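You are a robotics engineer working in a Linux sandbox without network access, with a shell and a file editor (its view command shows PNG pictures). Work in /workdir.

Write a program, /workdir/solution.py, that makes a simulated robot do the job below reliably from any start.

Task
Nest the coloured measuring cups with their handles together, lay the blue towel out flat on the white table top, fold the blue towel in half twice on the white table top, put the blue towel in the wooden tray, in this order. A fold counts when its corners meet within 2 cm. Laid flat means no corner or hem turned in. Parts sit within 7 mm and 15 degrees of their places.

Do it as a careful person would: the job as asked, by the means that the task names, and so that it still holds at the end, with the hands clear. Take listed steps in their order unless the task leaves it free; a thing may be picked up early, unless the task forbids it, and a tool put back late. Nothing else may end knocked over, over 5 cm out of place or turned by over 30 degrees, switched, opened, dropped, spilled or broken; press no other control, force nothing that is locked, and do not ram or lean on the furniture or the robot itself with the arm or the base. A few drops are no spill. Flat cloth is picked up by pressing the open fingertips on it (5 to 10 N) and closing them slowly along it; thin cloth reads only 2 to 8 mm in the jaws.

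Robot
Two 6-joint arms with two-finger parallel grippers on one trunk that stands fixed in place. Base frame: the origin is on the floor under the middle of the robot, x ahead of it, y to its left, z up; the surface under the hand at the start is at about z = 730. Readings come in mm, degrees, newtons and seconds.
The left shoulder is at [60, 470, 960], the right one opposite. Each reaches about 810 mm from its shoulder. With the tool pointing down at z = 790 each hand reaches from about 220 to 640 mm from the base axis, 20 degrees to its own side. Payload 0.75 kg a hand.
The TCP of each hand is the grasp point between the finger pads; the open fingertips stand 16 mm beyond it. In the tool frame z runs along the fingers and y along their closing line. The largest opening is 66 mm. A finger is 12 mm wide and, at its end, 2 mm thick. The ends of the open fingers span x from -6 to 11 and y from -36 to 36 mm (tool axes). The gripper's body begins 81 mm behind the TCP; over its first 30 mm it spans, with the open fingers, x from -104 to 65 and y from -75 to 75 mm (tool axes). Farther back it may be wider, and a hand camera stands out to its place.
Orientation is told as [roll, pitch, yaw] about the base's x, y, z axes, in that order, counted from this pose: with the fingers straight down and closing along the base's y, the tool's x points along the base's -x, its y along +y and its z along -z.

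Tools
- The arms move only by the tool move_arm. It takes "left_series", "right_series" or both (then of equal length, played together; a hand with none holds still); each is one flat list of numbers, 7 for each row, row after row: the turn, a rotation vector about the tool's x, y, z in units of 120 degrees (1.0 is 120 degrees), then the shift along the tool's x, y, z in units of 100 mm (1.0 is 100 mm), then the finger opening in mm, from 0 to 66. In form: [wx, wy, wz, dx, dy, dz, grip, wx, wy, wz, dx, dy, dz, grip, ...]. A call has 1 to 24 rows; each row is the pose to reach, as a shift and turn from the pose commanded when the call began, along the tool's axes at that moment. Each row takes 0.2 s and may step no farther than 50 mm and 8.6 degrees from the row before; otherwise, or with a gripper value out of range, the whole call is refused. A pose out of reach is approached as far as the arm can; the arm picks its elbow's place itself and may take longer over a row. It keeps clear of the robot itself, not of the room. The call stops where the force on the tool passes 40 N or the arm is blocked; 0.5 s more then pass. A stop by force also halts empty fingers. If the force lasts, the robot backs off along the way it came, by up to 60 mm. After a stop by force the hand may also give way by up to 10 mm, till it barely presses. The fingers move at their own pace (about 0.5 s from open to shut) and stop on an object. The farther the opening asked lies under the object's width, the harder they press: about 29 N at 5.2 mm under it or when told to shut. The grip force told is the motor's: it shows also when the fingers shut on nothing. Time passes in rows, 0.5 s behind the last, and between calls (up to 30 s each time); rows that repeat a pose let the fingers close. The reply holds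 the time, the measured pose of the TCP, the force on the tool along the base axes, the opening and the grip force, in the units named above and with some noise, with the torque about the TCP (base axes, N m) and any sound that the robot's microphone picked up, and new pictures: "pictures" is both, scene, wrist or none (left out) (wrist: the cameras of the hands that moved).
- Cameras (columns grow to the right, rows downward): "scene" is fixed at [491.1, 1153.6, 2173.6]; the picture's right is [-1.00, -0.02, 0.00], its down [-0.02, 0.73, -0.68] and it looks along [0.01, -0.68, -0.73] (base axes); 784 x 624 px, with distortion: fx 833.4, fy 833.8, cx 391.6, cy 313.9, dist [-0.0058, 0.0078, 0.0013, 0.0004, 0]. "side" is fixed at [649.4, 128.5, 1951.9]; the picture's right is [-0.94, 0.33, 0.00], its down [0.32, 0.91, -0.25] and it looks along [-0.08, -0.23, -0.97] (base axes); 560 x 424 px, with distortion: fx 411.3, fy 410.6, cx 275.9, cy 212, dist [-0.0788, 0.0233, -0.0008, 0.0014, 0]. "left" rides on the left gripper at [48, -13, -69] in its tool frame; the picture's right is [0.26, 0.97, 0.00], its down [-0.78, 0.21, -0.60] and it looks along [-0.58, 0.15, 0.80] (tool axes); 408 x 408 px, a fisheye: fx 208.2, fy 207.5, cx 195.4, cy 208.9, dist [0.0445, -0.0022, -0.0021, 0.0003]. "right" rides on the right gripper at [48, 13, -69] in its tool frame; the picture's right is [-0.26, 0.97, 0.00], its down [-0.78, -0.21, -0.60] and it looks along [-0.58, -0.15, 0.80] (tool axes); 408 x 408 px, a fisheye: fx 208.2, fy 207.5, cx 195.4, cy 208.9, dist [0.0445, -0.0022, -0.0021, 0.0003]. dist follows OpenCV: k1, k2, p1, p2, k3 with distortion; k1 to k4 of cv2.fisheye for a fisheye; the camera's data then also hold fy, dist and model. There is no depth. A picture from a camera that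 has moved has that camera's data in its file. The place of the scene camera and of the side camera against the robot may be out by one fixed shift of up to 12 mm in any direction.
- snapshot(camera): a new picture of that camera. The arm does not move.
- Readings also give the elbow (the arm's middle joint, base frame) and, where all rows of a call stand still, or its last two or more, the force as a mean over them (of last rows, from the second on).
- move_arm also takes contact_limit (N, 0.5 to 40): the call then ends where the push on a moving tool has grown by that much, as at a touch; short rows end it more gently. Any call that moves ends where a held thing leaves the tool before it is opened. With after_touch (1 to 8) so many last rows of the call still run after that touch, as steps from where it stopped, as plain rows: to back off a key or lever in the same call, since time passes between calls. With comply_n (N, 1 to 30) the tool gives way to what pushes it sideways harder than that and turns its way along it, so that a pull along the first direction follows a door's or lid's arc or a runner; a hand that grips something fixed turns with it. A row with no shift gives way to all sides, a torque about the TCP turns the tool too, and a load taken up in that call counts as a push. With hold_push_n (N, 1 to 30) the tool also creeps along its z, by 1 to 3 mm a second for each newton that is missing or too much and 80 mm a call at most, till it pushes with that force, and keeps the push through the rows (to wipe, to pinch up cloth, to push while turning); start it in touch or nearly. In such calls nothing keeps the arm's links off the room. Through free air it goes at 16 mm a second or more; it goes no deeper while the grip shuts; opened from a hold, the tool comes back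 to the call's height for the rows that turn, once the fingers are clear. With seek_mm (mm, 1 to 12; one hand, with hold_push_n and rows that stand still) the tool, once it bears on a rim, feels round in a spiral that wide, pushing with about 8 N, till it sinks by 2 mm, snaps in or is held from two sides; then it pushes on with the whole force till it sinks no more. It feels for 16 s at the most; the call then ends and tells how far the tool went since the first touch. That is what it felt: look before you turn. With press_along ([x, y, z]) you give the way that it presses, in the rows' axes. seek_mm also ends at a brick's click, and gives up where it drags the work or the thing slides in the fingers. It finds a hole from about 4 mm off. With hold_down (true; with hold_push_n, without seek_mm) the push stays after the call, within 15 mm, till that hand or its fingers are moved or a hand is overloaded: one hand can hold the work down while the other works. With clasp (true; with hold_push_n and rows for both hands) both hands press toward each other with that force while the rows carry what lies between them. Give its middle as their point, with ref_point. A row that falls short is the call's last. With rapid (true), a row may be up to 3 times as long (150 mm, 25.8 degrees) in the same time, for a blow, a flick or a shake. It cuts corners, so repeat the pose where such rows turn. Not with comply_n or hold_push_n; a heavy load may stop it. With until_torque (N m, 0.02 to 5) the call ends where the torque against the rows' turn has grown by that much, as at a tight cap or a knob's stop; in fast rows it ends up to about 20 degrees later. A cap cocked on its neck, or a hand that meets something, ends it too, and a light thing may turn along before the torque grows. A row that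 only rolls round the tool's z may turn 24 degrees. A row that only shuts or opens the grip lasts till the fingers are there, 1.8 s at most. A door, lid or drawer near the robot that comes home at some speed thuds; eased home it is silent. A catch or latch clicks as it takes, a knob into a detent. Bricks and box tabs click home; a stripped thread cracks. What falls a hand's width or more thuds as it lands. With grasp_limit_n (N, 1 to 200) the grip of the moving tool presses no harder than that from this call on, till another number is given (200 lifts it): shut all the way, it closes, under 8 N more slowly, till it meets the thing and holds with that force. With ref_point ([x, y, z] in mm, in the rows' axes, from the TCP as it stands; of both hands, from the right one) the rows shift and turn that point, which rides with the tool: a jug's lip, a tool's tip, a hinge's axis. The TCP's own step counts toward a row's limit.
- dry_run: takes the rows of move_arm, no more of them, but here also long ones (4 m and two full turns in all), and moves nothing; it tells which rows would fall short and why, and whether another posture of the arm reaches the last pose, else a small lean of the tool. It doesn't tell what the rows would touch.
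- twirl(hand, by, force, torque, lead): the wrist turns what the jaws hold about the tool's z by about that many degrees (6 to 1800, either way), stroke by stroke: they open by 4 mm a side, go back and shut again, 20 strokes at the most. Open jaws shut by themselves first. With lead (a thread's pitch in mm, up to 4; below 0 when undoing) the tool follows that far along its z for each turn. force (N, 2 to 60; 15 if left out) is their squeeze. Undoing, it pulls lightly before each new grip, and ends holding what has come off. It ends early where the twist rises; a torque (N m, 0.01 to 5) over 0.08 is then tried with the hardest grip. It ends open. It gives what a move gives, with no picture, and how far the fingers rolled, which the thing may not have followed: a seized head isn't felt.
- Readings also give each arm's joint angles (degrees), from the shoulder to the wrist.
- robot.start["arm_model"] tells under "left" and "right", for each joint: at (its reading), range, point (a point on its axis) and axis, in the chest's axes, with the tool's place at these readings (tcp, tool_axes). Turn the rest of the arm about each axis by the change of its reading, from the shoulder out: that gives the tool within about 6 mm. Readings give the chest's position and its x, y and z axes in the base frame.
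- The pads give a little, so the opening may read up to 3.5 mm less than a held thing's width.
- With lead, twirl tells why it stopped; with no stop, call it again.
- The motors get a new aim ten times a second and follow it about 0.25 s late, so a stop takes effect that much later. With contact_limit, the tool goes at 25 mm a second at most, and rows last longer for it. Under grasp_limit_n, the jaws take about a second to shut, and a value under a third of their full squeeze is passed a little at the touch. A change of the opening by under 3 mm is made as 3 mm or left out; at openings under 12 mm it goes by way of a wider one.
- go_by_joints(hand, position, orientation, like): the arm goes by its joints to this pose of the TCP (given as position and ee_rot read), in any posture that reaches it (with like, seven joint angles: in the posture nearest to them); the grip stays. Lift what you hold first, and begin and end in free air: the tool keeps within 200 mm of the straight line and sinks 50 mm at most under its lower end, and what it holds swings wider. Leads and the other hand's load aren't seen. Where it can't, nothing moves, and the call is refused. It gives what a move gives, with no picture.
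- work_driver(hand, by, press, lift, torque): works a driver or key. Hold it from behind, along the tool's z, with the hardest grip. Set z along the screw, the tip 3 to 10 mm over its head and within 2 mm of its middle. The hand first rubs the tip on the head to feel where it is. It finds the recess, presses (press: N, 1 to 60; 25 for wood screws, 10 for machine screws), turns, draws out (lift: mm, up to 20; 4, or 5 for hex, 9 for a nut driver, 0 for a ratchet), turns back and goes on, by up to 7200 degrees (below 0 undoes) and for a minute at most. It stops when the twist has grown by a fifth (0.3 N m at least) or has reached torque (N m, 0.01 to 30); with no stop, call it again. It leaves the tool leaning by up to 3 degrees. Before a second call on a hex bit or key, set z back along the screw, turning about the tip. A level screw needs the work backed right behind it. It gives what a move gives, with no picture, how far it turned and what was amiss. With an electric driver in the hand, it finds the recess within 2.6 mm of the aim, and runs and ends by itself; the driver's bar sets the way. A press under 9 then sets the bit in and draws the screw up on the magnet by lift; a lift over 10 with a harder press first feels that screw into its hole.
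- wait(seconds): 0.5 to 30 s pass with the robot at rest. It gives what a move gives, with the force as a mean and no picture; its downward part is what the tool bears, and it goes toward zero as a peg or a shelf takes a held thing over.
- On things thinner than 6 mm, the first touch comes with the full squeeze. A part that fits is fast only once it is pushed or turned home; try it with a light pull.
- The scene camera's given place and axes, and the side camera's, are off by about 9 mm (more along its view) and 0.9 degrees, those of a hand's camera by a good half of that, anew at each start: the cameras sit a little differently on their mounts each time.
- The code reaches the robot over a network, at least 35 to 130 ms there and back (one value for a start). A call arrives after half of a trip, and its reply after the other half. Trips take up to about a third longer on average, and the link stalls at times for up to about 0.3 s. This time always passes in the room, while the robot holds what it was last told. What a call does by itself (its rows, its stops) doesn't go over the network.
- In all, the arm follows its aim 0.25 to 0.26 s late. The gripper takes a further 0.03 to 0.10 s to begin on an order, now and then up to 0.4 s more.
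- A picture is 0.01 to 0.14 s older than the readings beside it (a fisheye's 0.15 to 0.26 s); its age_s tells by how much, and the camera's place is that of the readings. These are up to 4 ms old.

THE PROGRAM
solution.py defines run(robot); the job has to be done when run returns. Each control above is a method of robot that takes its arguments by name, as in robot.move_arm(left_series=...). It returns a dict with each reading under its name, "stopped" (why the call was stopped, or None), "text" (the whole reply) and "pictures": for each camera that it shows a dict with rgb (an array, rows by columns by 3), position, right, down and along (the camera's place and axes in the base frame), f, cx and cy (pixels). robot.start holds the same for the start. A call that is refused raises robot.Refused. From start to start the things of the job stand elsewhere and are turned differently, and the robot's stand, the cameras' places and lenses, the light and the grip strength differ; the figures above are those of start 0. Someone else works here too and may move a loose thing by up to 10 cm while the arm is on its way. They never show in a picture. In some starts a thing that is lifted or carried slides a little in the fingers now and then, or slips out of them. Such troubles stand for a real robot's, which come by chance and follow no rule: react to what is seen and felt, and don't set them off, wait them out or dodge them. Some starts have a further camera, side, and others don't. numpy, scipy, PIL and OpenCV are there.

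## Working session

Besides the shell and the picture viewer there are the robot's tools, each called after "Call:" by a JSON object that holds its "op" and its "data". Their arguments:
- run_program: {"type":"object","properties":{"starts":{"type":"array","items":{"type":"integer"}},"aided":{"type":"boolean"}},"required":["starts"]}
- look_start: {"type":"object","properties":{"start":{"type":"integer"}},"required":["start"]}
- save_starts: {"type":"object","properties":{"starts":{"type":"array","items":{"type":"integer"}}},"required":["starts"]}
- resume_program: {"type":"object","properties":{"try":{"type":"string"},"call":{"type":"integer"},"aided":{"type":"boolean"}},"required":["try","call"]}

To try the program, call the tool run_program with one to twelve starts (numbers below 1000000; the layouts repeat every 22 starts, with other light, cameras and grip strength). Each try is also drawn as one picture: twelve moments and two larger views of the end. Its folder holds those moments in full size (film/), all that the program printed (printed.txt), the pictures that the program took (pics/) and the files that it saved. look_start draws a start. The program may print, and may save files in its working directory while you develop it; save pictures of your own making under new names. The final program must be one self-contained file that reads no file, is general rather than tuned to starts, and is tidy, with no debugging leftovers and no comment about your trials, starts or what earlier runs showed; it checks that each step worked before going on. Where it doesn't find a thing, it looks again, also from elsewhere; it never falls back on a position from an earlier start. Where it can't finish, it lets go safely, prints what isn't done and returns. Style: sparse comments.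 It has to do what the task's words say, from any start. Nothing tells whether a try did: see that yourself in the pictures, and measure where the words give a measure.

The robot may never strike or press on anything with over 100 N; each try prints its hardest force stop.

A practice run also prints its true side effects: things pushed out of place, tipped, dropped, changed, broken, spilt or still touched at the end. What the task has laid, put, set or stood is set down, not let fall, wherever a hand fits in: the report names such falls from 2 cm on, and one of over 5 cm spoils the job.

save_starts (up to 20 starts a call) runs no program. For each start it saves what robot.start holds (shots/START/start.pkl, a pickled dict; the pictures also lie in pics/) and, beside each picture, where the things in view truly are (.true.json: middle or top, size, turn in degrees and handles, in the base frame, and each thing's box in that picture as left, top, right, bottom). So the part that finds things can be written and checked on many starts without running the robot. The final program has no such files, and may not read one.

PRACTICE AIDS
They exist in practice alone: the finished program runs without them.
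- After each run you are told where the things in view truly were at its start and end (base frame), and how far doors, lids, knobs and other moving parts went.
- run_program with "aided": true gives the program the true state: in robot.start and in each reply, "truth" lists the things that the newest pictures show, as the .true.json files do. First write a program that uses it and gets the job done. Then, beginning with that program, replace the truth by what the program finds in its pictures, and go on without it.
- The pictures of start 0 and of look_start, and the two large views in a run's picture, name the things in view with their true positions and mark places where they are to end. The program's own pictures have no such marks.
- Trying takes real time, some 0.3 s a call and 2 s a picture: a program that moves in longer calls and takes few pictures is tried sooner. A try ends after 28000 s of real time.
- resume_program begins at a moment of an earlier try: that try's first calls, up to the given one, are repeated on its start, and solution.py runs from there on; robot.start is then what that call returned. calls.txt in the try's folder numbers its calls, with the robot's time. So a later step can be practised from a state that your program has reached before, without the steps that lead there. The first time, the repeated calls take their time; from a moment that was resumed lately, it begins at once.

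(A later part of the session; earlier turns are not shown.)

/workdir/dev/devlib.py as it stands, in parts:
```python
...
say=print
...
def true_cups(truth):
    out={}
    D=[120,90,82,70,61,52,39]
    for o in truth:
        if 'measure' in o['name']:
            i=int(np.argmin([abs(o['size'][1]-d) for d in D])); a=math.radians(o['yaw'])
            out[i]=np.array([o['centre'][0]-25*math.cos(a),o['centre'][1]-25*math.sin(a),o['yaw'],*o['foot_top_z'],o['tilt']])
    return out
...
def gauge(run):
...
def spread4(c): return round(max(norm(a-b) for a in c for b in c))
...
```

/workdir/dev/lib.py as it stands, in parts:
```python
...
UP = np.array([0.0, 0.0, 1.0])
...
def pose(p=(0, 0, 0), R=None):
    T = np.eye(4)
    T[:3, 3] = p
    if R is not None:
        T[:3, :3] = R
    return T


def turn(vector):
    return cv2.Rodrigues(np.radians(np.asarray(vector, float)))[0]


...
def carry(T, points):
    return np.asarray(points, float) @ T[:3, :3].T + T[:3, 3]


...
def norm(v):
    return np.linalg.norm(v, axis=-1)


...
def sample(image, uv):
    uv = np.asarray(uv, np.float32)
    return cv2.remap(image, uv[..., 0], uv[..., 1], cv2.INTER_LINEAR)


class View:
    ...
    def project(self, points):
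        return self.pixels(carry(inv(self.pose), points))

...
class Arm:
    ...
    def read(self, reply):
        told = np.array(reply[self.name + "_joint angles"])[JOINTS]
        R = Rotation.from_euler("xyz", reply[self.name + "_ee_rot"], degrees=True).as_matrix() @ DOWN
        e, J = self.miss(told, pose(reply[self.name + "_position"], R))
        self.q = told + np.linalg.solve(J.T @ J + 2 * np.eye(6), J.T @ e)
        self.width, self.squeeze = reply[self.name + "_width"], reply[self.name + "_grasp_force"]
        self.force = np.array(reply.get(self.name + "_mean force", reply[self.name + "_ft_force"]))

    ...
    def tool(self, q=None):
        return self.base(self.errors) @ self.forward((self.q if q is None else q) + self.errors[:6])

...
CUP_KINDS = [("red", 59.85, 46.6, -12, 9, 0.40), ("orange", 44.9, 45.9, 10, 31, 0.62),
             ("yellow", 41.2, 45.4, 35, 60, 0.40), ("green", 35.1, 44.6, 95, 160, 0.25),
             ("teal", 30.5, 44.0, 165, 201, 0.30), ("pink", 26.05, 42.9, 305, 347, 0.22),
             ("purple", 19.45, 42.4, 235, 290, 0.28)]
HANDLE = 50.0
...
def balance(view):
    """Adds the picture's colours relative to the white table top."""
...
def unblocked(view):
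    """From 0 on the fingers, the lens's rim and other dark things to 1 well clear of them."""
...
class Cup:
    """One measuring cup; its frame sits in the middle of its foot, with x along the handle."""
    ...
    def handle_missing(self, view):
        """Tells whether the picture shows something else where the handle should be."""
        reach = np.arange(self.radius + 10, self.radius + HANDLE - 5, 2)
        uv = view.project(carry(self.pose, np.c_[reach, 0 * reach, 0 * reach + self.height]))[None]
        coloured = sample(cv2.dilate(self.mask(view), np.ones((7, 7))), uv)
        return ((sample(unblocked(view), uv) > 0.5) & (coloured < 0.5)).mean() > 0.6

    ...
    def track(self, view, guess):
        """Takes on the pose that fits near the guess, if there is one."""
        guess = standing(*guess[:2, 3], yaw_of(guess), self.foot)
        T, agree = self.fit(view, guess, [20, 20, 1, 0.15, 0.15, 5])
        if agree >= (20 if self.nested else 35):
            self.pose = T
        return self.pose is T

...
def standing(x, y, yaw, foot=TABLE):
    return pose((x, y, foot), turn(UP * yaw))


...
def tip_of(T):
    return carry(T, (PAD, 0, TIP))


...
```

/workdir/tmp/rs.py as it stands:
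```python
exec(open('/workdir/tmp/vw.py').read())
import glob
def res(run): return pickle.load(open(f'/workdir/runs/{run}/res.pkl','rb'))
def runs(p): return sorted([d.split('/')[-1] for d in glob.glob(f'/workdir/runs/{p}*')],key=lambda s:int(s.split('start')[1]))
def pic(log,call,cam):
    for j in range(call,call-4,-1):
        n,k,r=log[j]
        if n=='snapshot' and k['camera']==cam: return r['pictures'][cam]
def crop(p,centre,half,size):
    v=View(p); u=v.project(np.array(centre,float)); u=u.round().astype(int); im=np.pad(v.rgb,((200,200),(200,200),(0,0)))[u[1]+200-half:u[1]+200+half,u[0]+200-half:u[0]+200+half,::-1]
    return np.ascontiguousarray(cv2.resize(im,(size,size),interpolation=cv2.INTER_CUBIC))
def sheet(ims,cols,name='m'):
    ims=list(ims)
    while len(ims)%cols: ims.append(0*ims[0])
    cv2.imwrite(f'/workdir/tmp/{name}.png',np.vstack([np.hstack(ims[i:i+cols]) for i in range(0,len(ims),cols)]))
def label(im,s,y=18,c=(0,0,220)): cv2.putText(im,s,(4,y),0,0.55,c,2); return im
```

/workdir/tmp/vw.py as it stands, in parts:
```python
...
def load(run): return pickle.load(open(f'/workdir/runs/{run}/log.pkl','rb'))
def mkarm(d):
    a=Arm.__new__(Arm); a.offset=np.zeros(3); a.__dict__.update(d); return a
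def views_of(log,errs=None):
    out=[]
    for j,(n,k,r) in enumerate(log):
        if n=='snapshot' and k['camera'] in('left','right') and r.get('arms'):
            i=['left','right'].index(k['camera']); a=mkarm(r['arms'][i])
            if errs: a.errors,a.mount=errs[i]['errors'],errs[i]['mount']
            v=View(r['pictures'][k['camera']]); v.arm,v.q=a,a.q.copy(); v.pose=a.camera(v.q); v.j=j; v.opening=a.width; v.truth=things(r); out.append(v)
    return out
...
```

View /workdir/tmp/m.png

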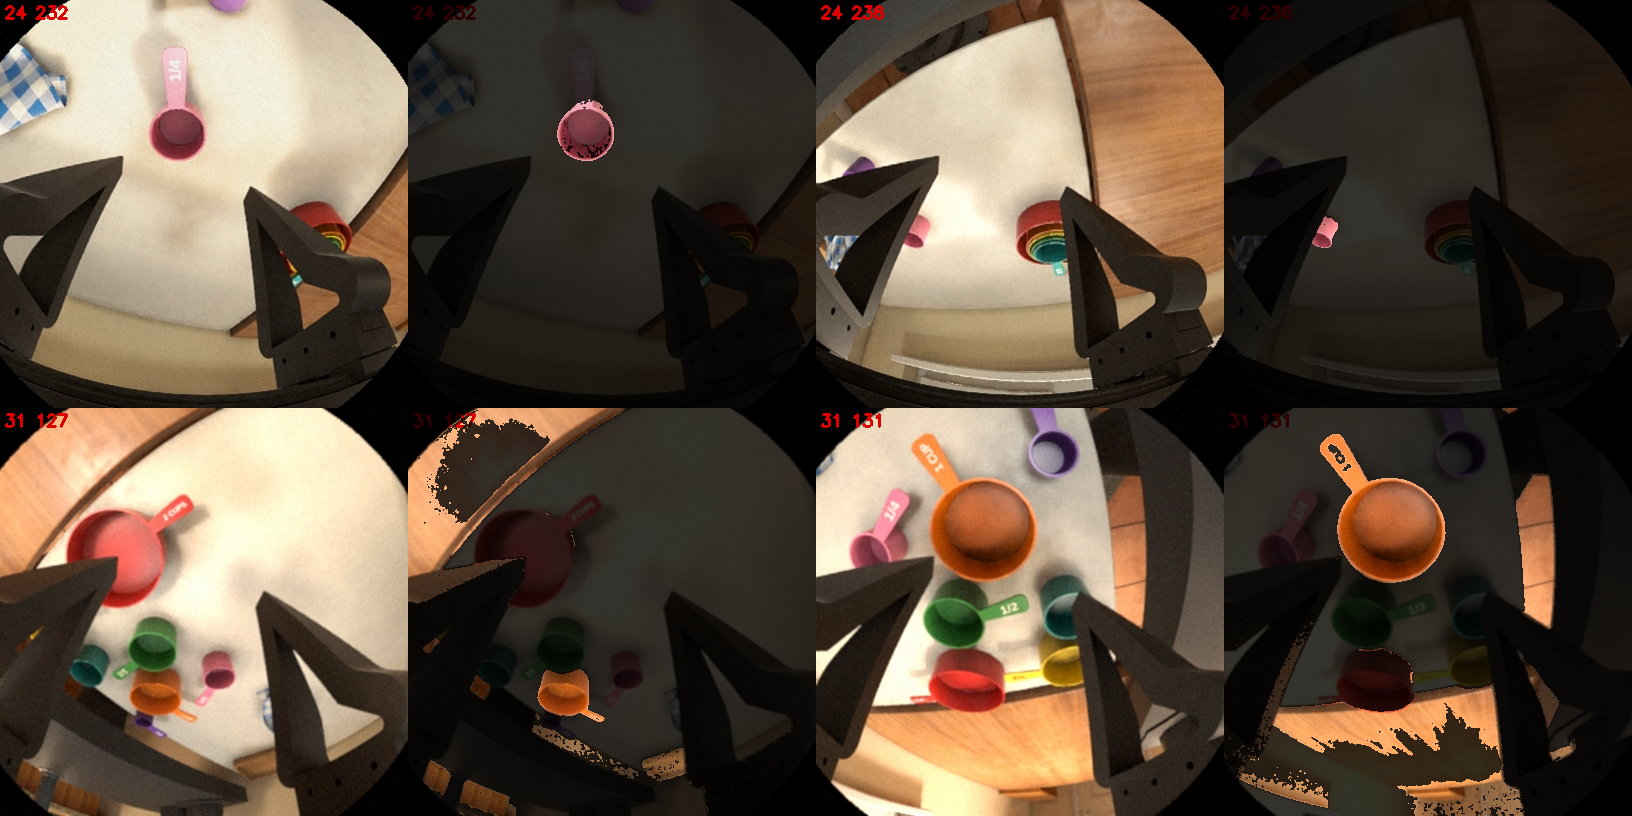

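```bash
cd /workdir && cat > tmp/hm.py <<'E'
exec(open('/workdir/tmp/rs.py').read())
from multiprocessing import Pool
def lenient(self,view,sat,wide):
    low, high, _ = self.colour
    reach = np.arange(self.radius + 10, self.radius + HANDLE - 5, 2)
    uv = view.project(carry(self.pose, np.c_[reach, 0 * reach, 0 * reach + self.height]))[None]
    tinted = ((view.hue - low + wide) % 360 < high - low + 2*wide) & (view.saturation > sat) & ~view.dark
    coloured = sample(cv2.dilate(cv2.medianBlur(np.uint8(tinted),3), np.ones((7, 7))), uv)
    return ((sample(unblocked(view), uv) > 0.5) & (coloured < 0.5)).mean()
def one(run):
    log=load(run); G=gauge(run); out=[]
    try: end=res(run)[0]['call']
    except: end=len(log)
    for v in views_of(log[:end])[12:]:
        balance(v); tc=true_cups(v.truth)
        for i,t in tc.items():
            if any(j>i and norm(tc[j][:2]-t[:2])<15 for j in tc) or t[3]>765 or t[5]>5: continue
            cup=Cup(*CUP_KINDS[i]); cup.foot=t[3]; cup.nested=t[3]>732; P=G@standing(*t[:3],cup.foot)
            if norm(P[:3,3]-v.pose[:3,3])>260: continue
            cup.pose=P
            if not cup.track(v,P): continue
            row=[i,cup.nested]
            for tw in (0,50):
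                cup.pose=P@pose((0,0,0),turn(UP*tw)); row+=[cup.handle_missing(v)]+[lenient(cup,v,s,w)>0.6 for s,w in((0.15,8),(0.1,8),(0.1,15))]
            out.append(row)
    return out
if __name__=='__main__':
    A=np.array(sum(Pool(4).map(one,runs('050')),[]),float)
    for i in range(7):
        for n in (0,1):
            a=A[(A[:,0]==i)&(A[:,1]==n)]
            if len(a): say(CUP_KINDS[i][0],n,len(a),'false',a[:,2:6].sum(0),'caught',a[:,6:].sum(0))
E
nproc; timeout 570 python3 tmp/hm.py 2>&1 | tail -20
```

```text
2
red 0 46 false [1. 0. 0. 0.] caught [39. 38. 37. 20.]
orange 0 45 false [6. 1. 1. 0.] caught [35. 32. 29. 27.]
orange 1 41 false [11.  1.  1.  0.] caught [21. 16. 16. 11.]
yellow 0 60 false [0. 0. 0. 0.] caught [54. 51. 50. 42.]
yellow 1 30 false [0. 0. 0. 0.] caught [30. 29. 29. 19.]
green 0 48 false [1. 1. 1. 1.] caught [39. 38. 38. 38.]
green 1 34 false [0. 0. 0. 0.] caught [29. 28. 27. 26.]
teal 0 55 false [0. 0. 0. 0.] caught [42. 41. 40. 40.]
teal 1 33 false [0. 0. 0. 0.] caught [27. 27. 27. 27.]
pink 0 59 false [15. 11. 11.  7.] caught [53. 53. 53. 53.]
pink 1 24 false [3. 2. 2. 1.] caught [16. 16. 16. 11.]
purple 0 59 false [0. 0. 0. 0.] caught [44. 44. 44. 44.]
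purple 1 14 false [0. 0. 0. 0.] caught [14. 14. 14. 14.]
```

```bash
cd /workdir && grep -v "^  \|^##" runs/050_start31/dbg.txt | cut -c1-110 | uniq -c | head -24; for s in 25 30 36; do grep -B4 -m2 "## \!_of_reach" runs/050_start$s/dbg.txt | cut -c1-220; done; python3 - <<'E' 2>&1 | cut -c1-330
exec(open('/workdir/tmp/rs.py').read())
for run in runs('050'):
    for r in res(run):
        if r['label']=='trouble' and 'sured' in r['e']: say(run,r['call'],r['e'])
        if r['label']=='fold2': say(run,r['call'],r['box'][:,:2].round().tolist())
E
```

```text
      1 teal left 0 [-0.5 -1.  -0.7] [268. 182.]
      1 red left 0 [-0.4  0.2  1.5] [440. 280.]
      1 orange left 37 [-1.4  2.2  1.4] [324.  70.]
      1 the orange cup is not where it was put
      1 the orange cup is not in its place
      1 orange left 0 [-1.3 -1.3  0.8] nest
      2 the orange cup is not where it was put
      1 yellow left 0 [ 0.8 -0.8  1.1] nest
      1 the nest is not in its place
      1 yellow left 0 [2.1 3.  0.6] nest
      1 the nest is not in its place
      3 the orange cup is not where it was put
      1 yellow left 0 [ 1.  -0.8 -1.9] nest
      1 the nest is not in its place
      1 yellow left 0 [ 2.1 -1.4  1.4] nest
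      1 the nest is not in its place
      1 yellow left 0 [0.7 1.  0.7] nest
      1 the nest is not in its place
      1 yellow left 0 [ 2.1  1.4 -0.2] nest
      1 the nest is not in its place
      1 yellow left 0 [-0.9 -1.2 -0.6] nest
      1 the nest is not in its place
      1 yellow left 0 [ 0.6 -3.   0.2] nest
      1 green left 0 [-0.2 -0.1  0.4] nest
## !e_fingers 1058 1739 open 0.49 top 745.0 sides (19, 280, 4, 294) diag (296, 277) [[523, -255, 731], [534, -240, 731], [568, 38, 737], [570, 35, 737]]
   flaws [258.1 214.3 287.  209.8] 12 [1. 2. 3. 7.] [2. 5. 7. 1.]
## h19 1068 1750 open 0.49 top 745.0 sides (19, 280, 4, 294) diag (296, 277) [[523, -255, 731], [534, -240, 731], [568, 38, 737], [570, 35, 737]]
STOP stopped in row 15 (left hand): the held thing left the tool;
## !_of_reach 1086 1774 open 0.35 top 811.0 sides (22, 194, 6, 210) diag (214, 190) [[522, -220, 731], [534, -202, 731], [567, -11, 735], [570, -16, 737]]
## f25 973 1513 open 0.97 top 748.0 sides (412, 287, 423, 267) diag (515, 487) [[588, 151, 731], [603, -261, 731], [317, -287, 731], [322, 136, 744]]
   flaws [283.5 211.5 284.8 206.1] 4 [1. 1. 4. 6.] [1. 1. 3. 1.]
## h35 1002 1563 open 0.51 top 748.0 sides (35, 278, 19, 285) diag (295, 267) [[542, -251, 731], [515, -229, 733], [577, 42, 732], [568, 32, 746]]
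STOP stopped in row 12 (right hand): the held thing left the tool
## !_of_reach 1022 1600 open 0.09 top 879.0 sides (21, 22, 23, 46) diag (31, 38) [[567, 49, 734], [547, 53, 739], [551, 74, 742], [553, 82, 763]]
   flaws [434.3 279.5 423.2 279.4] 6 [6. 3. 1. 1.] [ 0.  4. -3. -4.]
STOP stopped in row 12 (left hand): the held thing left the tool;
   flaws [283.7 214.4 285.6 207.9] 6 [2. 5. 2. 3.] [-1.  4.  1.  7.]
## h8 834 1253 open 0.51 top 748.0 sides (8, 291, 6, 295) diag (296, 290) [[566, 49, 731], [572, 43, 731], [537, -246, 732], [531, -244, 731]]
## !_of_reach 836 1259 open 0.51 top 748.0 sides (8, 291, 6, 295) diag (296, 290) [[566, 49, 731], [572, 43, 731], [537, -246, 732], [531, -244, 731]]
   flaws [283.1 215.6 284.1 206.7] 6 [4. 5. 1. 6.] [-2.  4.  1.  6.]
## h8 846 1271 open 0.51 top 748.0 sides (8, 291, 6, 295) diag (296, 290) [[566, 49, 731], [572, 43, 731], [537, -246, 732], [531, -244, 731]]
## !_of_reach 848 1277 open 0.51 top 748.0 sides (8, 291, 6, 295) diag (296, 290) [[566, 49, 731], [572, 43, 731], [537, -246, 732], [531, -244, 731]]
050_start22 336 move stopped: stopped in row 4 (right hand): the held thing left the tool; the commanded pose is now the measured one
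050_start22 549 move stopped: stopped in row 4 (left hand): the held thing left the tool; the commanded pose is now the measured one
050_start25 1044 [[363.0, 65.0], [327.0, -214.0], [536.0, -249.0], [575.0, 41.0]]
050_start25 1068 [[371.0, 58.0], [324.0, -203.0], [533.0, -256.0], [575.0, 32.0]]
050_start30 354 move stopped: stopped in row 5 (right hand): the held thing left the tool; the commanded pose is now the measured one
050_start30 614 move stopped: stopped in row 4 (left hand): the held thing left the tool; the commanded pose is now the measured one
050_start30 743 move stopped: stopped in row 4 (right hand): the held thing left the tool; the commanded pose is now the measured one
050_start30 1002 [[368.0, 69.0], [329.0, -214.0], [533.0, -245.0], [572.0, 38.0]]
050_start35 1022 [[367.0, 63.0], [328.0, -216.0], [536.0, -252.0], [576.0, 45.0]]
050_start35 1049 [[356.0, 37.0], [335.0, -211.0], [542.0, -243.0], [568.0, 27.0]]
050_start36 834 [[365.0, 60.0], [320.0, -218.0], [533.0, -246.0], [574.0, 41.0]]
050_start36 846 [[366.0, 60.0], [320.0, -218.0], [532.0, -246.0], [575.0, 41.0]]
050_start36 858 [[365.0, 60.0], [320.0, -218.0], [532.0, -247.0], [574.0, 40.0]]
050_start36 861 move stopped: stopped in row 23 (left hand): the arm was blocked (arm near the other arm); the commanded pose is now the measured one
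050_start36 871 [[366.0, 59.0], [320.0, -218.0], [531.0, -246.0], [576.0, 42.0]]
050_start38 796 move stopped: stopped in row 4 (right hand): the held thing left the tool; the commanded pose is now the measured onegrep: warning: stray \ before !
grep: warning: stray \ before !
grep: warning: stray \ before !
```

```bash
cd /workdir && python3 - <<'E' 2>&1 | cut -c1-250
exec(open('/workdir/tmp/rs.py').read())
def show(run,a,b):
    log=load(run); say(run)
    for j in range(a,b+1):
        n,k,r=log[j]
        if 'left_width' not in r: say('  ',j,n,k.get('camera')); continue
        A=[mkarm(x) for x in r['arms']]; [x.read(r) for x in A]
        g=[k[s][6::7] for s in ('left_series','right_series') if s in k]
        say('  ',j,n[:4],*[f"{x.name[0]}{tip_of(x.tool()).round()} w{x.width} g{x.squeeze}" for x in A],[(len(x),round(x[0]),round(x[-1])) for x in g],(r['stopped'] or '')[10:50])
show('050_start22',333,337); show('050_start22',546,550); show('050_start30',741,744); show('050_start38',794,797); show('050_start36',859,861); show('050_start30',1010,1022); show('050_start25',1077,1086)
E
```

```text
050_start22
   333 move l[298. 331. 983.] w66.0 g0.2 r[386.  97. 736.] w49.8 g0.1 [(2, 50, 50)] 
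   334 move l[297. 332. 984.] w66.0 g0.1 r[386.  98. 735.] w3.0 g3.7 [(13, 50, 0)] 
   335 move l[297. 331. 984.] w66.0 g0.0 r[385.  95. 786.] w0.0 g25.3 [(4, 0, 0)]  row 4 (right hand): the held thing left
   336 go_b l[297. 331. 984.] w66.0 g0.2 r[385.  95. 786.] w0.0 g25.9 [] 
   337 move l[297. 331. 984.] w66.0 g0.0 r[386.  95. 786.] w49.8 g0.1 [(1, 50, 50)] 
050_start22
   546 move l[418. 129. 733.] w1.8 g2.9 r[ 374. -230.  733.] w2.1 g32.7 [(13, 50, 0), (13, 50, 0)] 
   547 move l[416. 123. 786.] w0.0 g25.9 r[ 373. -229.  785.] w2.1 g33.2 [(4, 0, 0), (4, 0, 0)]  row 4 (left hand): the held thing left 
   548 go_b l[416. 124. 786.] w0.0 g26.3 r[ 373. -229.  785.] w2.1 g32.7 [] 
   549 go_b l[417. 123. 786.] w0.0 g25.7 r[ 373. -229.  785.] w2.1 g32.6 [] 
   550 move l[417. 123. 786.] w50.1 g0.0 r[ 373. -229.  785.] w2.1 g33.2 [(1, 50, 50)] 
050_start30
   741 move l[328. 106. 784.] w2.8 g8.0 r[ 321. -245.  784.] w0.6 g0.0 [(4, 0, 0), (4, 0, 0)]  row 4 (right hand): the held thing left
   742 go_b l[328. 106. 784.] w2.8 g7.7 r[ 321. -245.  784.] w0.6 g0.0 [] 
   743 go_b l[328. 106. 785.] w2.8 g7.9 r[ 321. -245.  784.] w0.6 g0.0 [] 
   744 move l[328. 106. 785.] w2.8 g7.4 r[ 321. -245.  784.] w49.6 g0.0 [(1, 50, 50)] 
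050_start38
   794 move l[526.  89. 791.] w2.7 g16.7 r[ 502. -255.  785.] w0.3 g0.0 [(4, 0, 0), (4, 0, 0)]  row 4 (right hand): the held thing left
   795 go_b l[525.  89. 792.] w2.7 g16.8 r[ 502. -255.  785.] w0.3 g0.0 [] 
   796 go_b l[526.  89. 791.] w2.7 g16.9 r[ 502. -256.  785.] w0.3 g0.1 [] 
   797 move l[526.  89. 791.] w2.7 g16.6 r[ 502. -255.  785.] w50.0 g0.1 [(1, 50, 50)] 
050_start36
   859 move l[384. -65. 839.] w66.0 g0.1 r[ 523. -115.  823.] w66.0 g0.1 [(23, 66, 66), (23, 66, 66)]  row 23 (left hand): the arm was blocked
   860 go_b l[384. -65. 839.] w66.0 g0.0 r[ 523. -115.  823.] w66.0 g0.0 [] 
   861 go_b l[384. -65. 839.] w66.0 g0.0 r[ 523. -115.  823.] w66.0 g0.1 [] 
050_start30
   1010 move l[366. -77. 737.] w65.7 g0.1 r[ 524. -100.  735.] w66.0 g0.1 [(2, 66, 66), (2, 66, 66)] 
   1011 move l[369. -77. 737.] w20.1 g0.2 r[ 527. -100.  735.] w21.4 g0.0 [(16, 66, 0), (16, 66, 0)]  row 12 (right hand): the held thing lef
   1012 go_b l[369. -77. 737.] w20.1 g0.0 r[ 527. -100.  735.] w18.6 g0.6 [] 
   1013 go_b l[369. -77. 737.] w20.1 g0.2 r[ 527. -100.  734.] w18.6 g0.4 [] 
   1014 move l[371. -77. 737.] w3.7 g33.6 r[ 527. -100.  734.] w4.0 g33.4 [(4, 15, 0), (4, 15, 0)] 
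   1015 wait l[370. -77. 737.] w3.7 g33.2 r[ 527. -100.  734.] w4.0 g32.5 [] 
   1016 snapshot left
   1017 snapshot right
   1018 move l[375. 123. 866.] w3.4 g33.2 r[536.  80. 887.] w4.0 g33.1 [(19, 0, 0), (19, 0, 0)] 
   1019 snapshot scene
   1020 move l[371. 100. 855.] w3.4 g32.8 r[528.  56. 861.] w3.7 g33.3 [(17, 0, 0), (17, 0, 0)] 
   1021 go_b l[371. 100. 855.] w3.4 g32.8 r[528.  55. 861.] w3.7 g32.8 [] 
   1022 go_b l[370.  99. 855.] w3.4 g32.8 r[527.  55. 860.] w3.7 g33.6 [] 
050_start25
   1077 move l[366. -76. 737.] w6.1 g2.2 r[529. -96. 735.] w5.5 g1.7 [(16, 66, 0), (16, 66, 0)]  row 15 (left hand): the held thing left
   1078 go_b l[366. -73. 737.] w3.0 g23.4 r[529. -95. 735.] w5.6 g1.5 [] 
   1079 go_b l[366. -73. 737.] w4.0 g9.3 r[529. -95. 734.] w5.6 g1.8 [] 
   1080 move l[365. -72. 736.] w2.9 g33.0 r[529. -95. 734.] w3.4 g33.7 [(1, 0, 0), (1, 0, 0)] 
   1081 wait l[366. -72. 736.] w2.9 g33.1 r[529. -95. 734.] w3.4 g33.1 [] 
   1082 snapshot left
   1083 snapshot right
   1084 move l[364. -74. 792.] w2.9 g32.8 r[527. -98. 790.] w3.4 g32.6 [(18, 0, 0), (18, 0, 0)] 
   1085 go_b l[364. -73. 791.] w2.9 g33.3 r[527. -98. 791.] w3.4 g32.4 [] 
   1086 go_b l[364. -73. 792.] w2.9 g33.0 r[527. -97. 791.] w3.4 g33.4 [] 
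```

```bash
cd /workdir && python3 - <<'E' 2>&1 | cut -c1-900
exec(open('/workdir/tmp/rs.py').read())
for run,j in (('050_start30',1020),('050_start25',1084),('050_start36',859)):
    log=load(run); t=log[j][2]['text']; i=t.find('reach'); say(run,t[:400].replace('\n',' | ') if i<0 else t[max(0,i-250):i+250].replace('\n',' | '))
E
grep -n "def fold" -A62 src_049/p7_towel.py | head -90; sed -n 1,22p src_049/p7_towel.py
```

```text
050_start30 _ee_rot: [15.8, -21.6, -25.2] | left_ft_force: [-4.7, 4.8, -3.2] | left_torque: [-0.07, -0.5, -0.38] | left_width: 3.4 | left_grasp_force: 32.8 | left_joint angles: [60.5, 27.4, 0.0, 92.7, -31.0, 55.8, 55.2] | left_elbow: [153.9, 304.1, 1199.0] | left hand out of reach, approached as far as the arm can: row 3 (row 3: the arm would meet the other arm; short by 6.0 mm and 0.0 degrees) | right_position: [519.5, 58.5, 877.8] | right_ee_rot: [-43.1, 23.3, 150.8] | right_ft_force: [8.2, 10.2, 0.4] | right_torque: [0.18, 0.
050_start25 _ee_rot: [2.3, -37.3, -9.0] | left_ft_force: [4.7, -10.6, -4.3] | left_torque: [-0.15, -0.08, -0.12] | left_width: 2.9 | left_grasp_force: 32.8 | left_joint angles: [70.7, 55.5, 0.0, 57.8, -41.1, 56.9, 82.5] | left_elbow: [153.1, 204.9, 1081.0] | left hand out of reach, approached as far as the arm can: row 4 (row 4: the arm would meet the other arm; short by 13.0 mm and 1.0 degrees) | right_position: [519.2, -85.8, 806.1] | right_ee_rot: [0.7, 22.4, 174.1] | right_ft_force: [-1.1, 0.3, -3.5] | right_torque: [0.06, -
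050_start36 t: 1293.5 | left_position: [383.6, -63.5, 853.9] | left_ee_rot: [0.3, -35.4, -4.0] | left_ft_force: [-0.9, 2.3, -1.5] | left_torque: [-0.11, -0.09, -0.08] | left_width: 66.0 | left_grasp_force: 0.1 | left_joint angles: [68.4, 53.2, 0.0, 51.4, -35.7, 63.8, 77.4] | left_elbow: [160.9, 212.9, 1091.9] | right_position: [518.2, -99.1, 838.3] | right_ee_rot: [-5.2, 19.5, 159.1] | right_ft_force: [-1.1, -0.9, -0.8] | right_torq
357:    def fold(self, box, fold):
358-        """Halves the towel; box holds its corners anticlockwise from the near left one."""
359-        rig = self.rig
360-        near, far = (box[0] + box[1]) / 2, (box[2] + box[3]) / 2
361-        across = bearing(near - far)
362-        near, far = near - fold.insets[0] * heading(across), far + fold.insets[1] * heading(across)
363-        middle, width = (near + far) / 2 + fold.shift * heading(across + 90), norm(near - far)
364-        leans = {arm: self.crease_lean(arm, middle + side * width / 2 * heading(across), across + 180)
365-                 for arm, side in self.sides.items()}
366-        leans[rig.left] = max(leans[rig.left], leans[rig.right] - 6)
367-
368-        def bar(centre, height, across, roll, leans):
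369-            return {arm: tilted(fingertips(centre + side * width / 2 * heading(across) + UP * height,
370-                                           across + 90 + 90 * side, side * leans[arm]), roll, across - 90)
371-                    for arm, side in self.sides.items()}
372-
373-        print('   fold', middle, round(across), round(width), leans.values())  # DEBUG
374-        alight(rig, bar(middle, 0, across, 0, leans), fold.opening)
375-        still = {arm: 0 * UP for arm in rig.arms}
376-        probe(rig, 'touch', 'right')  # DEBUG
377-        rub(rig, still, 0, fold.push, fold.slow)
378-        print('   shut', [(arm.width, arm.squeeze) for arm in rig.arms])  # DEBUG
379-        probe(rig, 'shut', 'left', 'right')  # DEBUG
380-        if fold.test or not all(arm.holds() and arm.width < 8 for arm in rig.arms):
381-            rub(rig, still, fold.opening, fold.push)
382-            rise(rig, rig.arms)
383-            raise Trouble("the crease did not come up between the fingers")
384-        d, easy = heading(-8), {rig.left: 10, rig.right: 5}
385-        s, height, roll = fold.turning
386-        stations = [bar(middle, h, across, 0, leans) for h in (10, 40, height - 12)]
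387-        stations.append(bar(CREASE + s * d, height, 125, roll, {rig.left: 25, rig.right: 15}))
388-        stations += [bar(CREASE + s * d, height, 82, roll, easy) for s, height, roll in fold.laying]
389-        stations = [{arm: outstretched(arm, T) for arm, T in station.items()} for station in stations]
390-        sweep(rig, stations[:2])
391-        probe(rig, 'lifted', 'left', 'right')  # DEBUG
392-        sweep(rig, stations[2:5])
393-        probe(rig, 'hanging', 'scene')  # DEBUG
394-        sweep(rig, stations[5:], 15)
395-        probe(rig, 'landed', 'scene')  # DEBUG
396-        rig.fingers(rig.arms, 24)
397-        rig.follow({arm: [shifted(T, -17 * d + UP * 15), outstretched(arm, shifted(T, -28 * d + UP * 70))]
398-                    for arm, T in stations[-1].items()}, step=15)
399-
400-    # Stowing
401-
402-    def stow(self, box):
403-        """Takes the folded towel by the corner where its four tips meet and lays it into the tray."""
404-        rig, arm = self.rig, self.rig.right
405-        corner = box[2]
406-        inward = bearing(unit(box[1] - corner) + unit(box[3] - corner))
407-        park(rig, rig.left)
408-        self.look_at_tray()
409-        pin, yaw = corner + self.scoop[0] * heading(inward), inward - 90
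410-        alight(rig, {arm: scooping(pin, inward, yaw, OPEN)}, OPEN)
411-        probe(rig, 'touch', 'right')  # DEBUG
412-        openings = steps(OPEN, 0)
413-        stroke(rig, {arm: [shifted(scooping(pin, inward, yaw, opening), UP * 2) for opening in openings]}, openings, self.scoop[1])
414-        probe(rig, 'shut', 'right')  # DEBUG
415-        print('   scooped', arm.width, arm.squeeze)  # DEBUG
416-
417-        def way(*stations):
418-            return [{arm: outstretched(arm, tilted(fingertips(point, yaw), roll, yaw + 90))} for point, yaw, roll in stations]
419-


# ---------------------------------------------------------------- spreading, folding and stowing the towel

class Fold:
    """A fold made by pinching both ends of its crease, lifting, and laying the doubled towel down again."""

    def __init__(self, opening, push, shift, insets, turning, laying):
        self.opening, self.push, self.shift, self.insets = opening, push, shift, insets
        self.turning, self.laying = turning, laying
        self.slow, self.test = 1, False  # DEBUG


# Stations: distance from the place of the crease, height, roll of the hands.
FOLDS = [Fold(50, 5.0, 3, (19, 19), (190, 230, 10), [(275, 225, 15), (255, 202, 15), (215, 190, 15), (185, 173, 15),
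                                                     (140, 140, 20), (70, 70, 25), (20, 10, 28)]),
         Fold(66, 4.0, 2, (19, 19), (150, 155, 10), [(205, 150, 15), (185, 126, 15), (145, 113, 15), (115, 96, 18),
                                                     (70, 62, 25), (20, 12, 28)])]
HANG = 262.0
CREASE = np.array([335.0, -76.0, TABLE])
SIZES = [(WIDTH - 3, LENGTH), (LENGTH / 2 - 3, WIDTH), (WIDTH / 2, LENGTH / 2 - 3)]
```

```bash
cd /workdir && python3 - <<'E' 2>&1 | cut -c1-250
exec(open('/workdir/tmp/rs.py').read())
for run in runs('049'):
    R=res(run)
    for i,r in enumerate(R):
        if r['label']=='fold2':
            nx=[]
            for x in R[i+1:]:
                if x['label']=='scan':
                    break
                nx.append((x['label'],x.get('w') or x.get('e','')[-30:], None if not x['o'] or x['label']=='shut' else spread4(np.array(x['o']['own_corners']))))
            say(run[9:],r['call'],r['opening'],r['push'],r['slow'],r['insets'],r['test'],nx, x['o'] and spread4(np.array(x['o']['own_corners'])))
E
```

```text
13 1148 44 2.5 1 (24, 4) True [('touch', [43.6, 43.6], 298), ('shut', [5.8, 2.3], None), ('trouble', 'ot come up between the fingers', None)] None
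18 1033 44 9 1 (12, -3) True [('touch', [43.7, 44.0], 299), ('shut', [5.9, 1.9], None), ('trouble', 'ot come up between the fingers', None)] 285
18 1056 66 5 1 (24, -3) True [('touch', [65.9, 65.9], 285), ('shut', [5.4, 0.0], None), ('trouble', 'd pose is now the measured one', None)] 294
18 1083 66 9 1 (12, 32) True [('touch', [65.9, 65.9], 293), ('shut', [3.5, 6.5], None), ('trouble', 'move stopped: out of reach', None)] 293
18 1108 44 9 2 (12, 32) True [('touch', [43.7, 44.0], 293), ('shut', [4.3, 2.4], None), ('trouble', 'ot come up between the fingers', None)] 257
18 1137 66 2.5 1 (24, 19) True [('touch', [65.9, 65.9], 256), ('shut', [3.2, 5.7], None), ('trouble', 'ot come up between the fingers', None)] 262
18 1160 44 5 2 (24, 19) False [('touch', [44.0, 44.0], 260)] 260
19 907 66 5 2 (24, 19) True [('touch', [66.0, 65.8], 310), ('shut', [3.9, 6.9], None), ('trouble', 'ot come up between the fingers', None)] 294
19 933 44 2.5 2 (12, 4) True [('touch', [44.0, 43.6], 294), ('shut', [7.6, 2.1], None), ('trouble', 'ot come up between the fingers', None)] 289
19 962 44 5 1 (12, 32) True [('touch', [44.0, 44.1], 289), ('shut', [6.9, 6.0], None), ('trouble', 'ot come up between the fingers', None)] 289
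19 985 66 9 1 (12, 4) True [('touch', [66.0, 66.0], 290), ('shut', [2.1, 4.8], None), ('trouble', 'ot come up between the fingers', None)] 289
19 1008 66 9 2 (12, 19) True [('touch', [65.7, 65.5], 289), ('shut', [3.2, 2.8], None), ('trouble', 'ot come up between the fingers', None)] 292
19 1040 44 9 2 (24, 19) False [('touch', [44.0, 43.8], 292), ('shut', [7.4, 2.9], None), ('lifted', [2.2, 2.9], 287), ('hanging', [2.1, 2.8], 258), ('landed', [2.0, 2.8], 276)] 277
```

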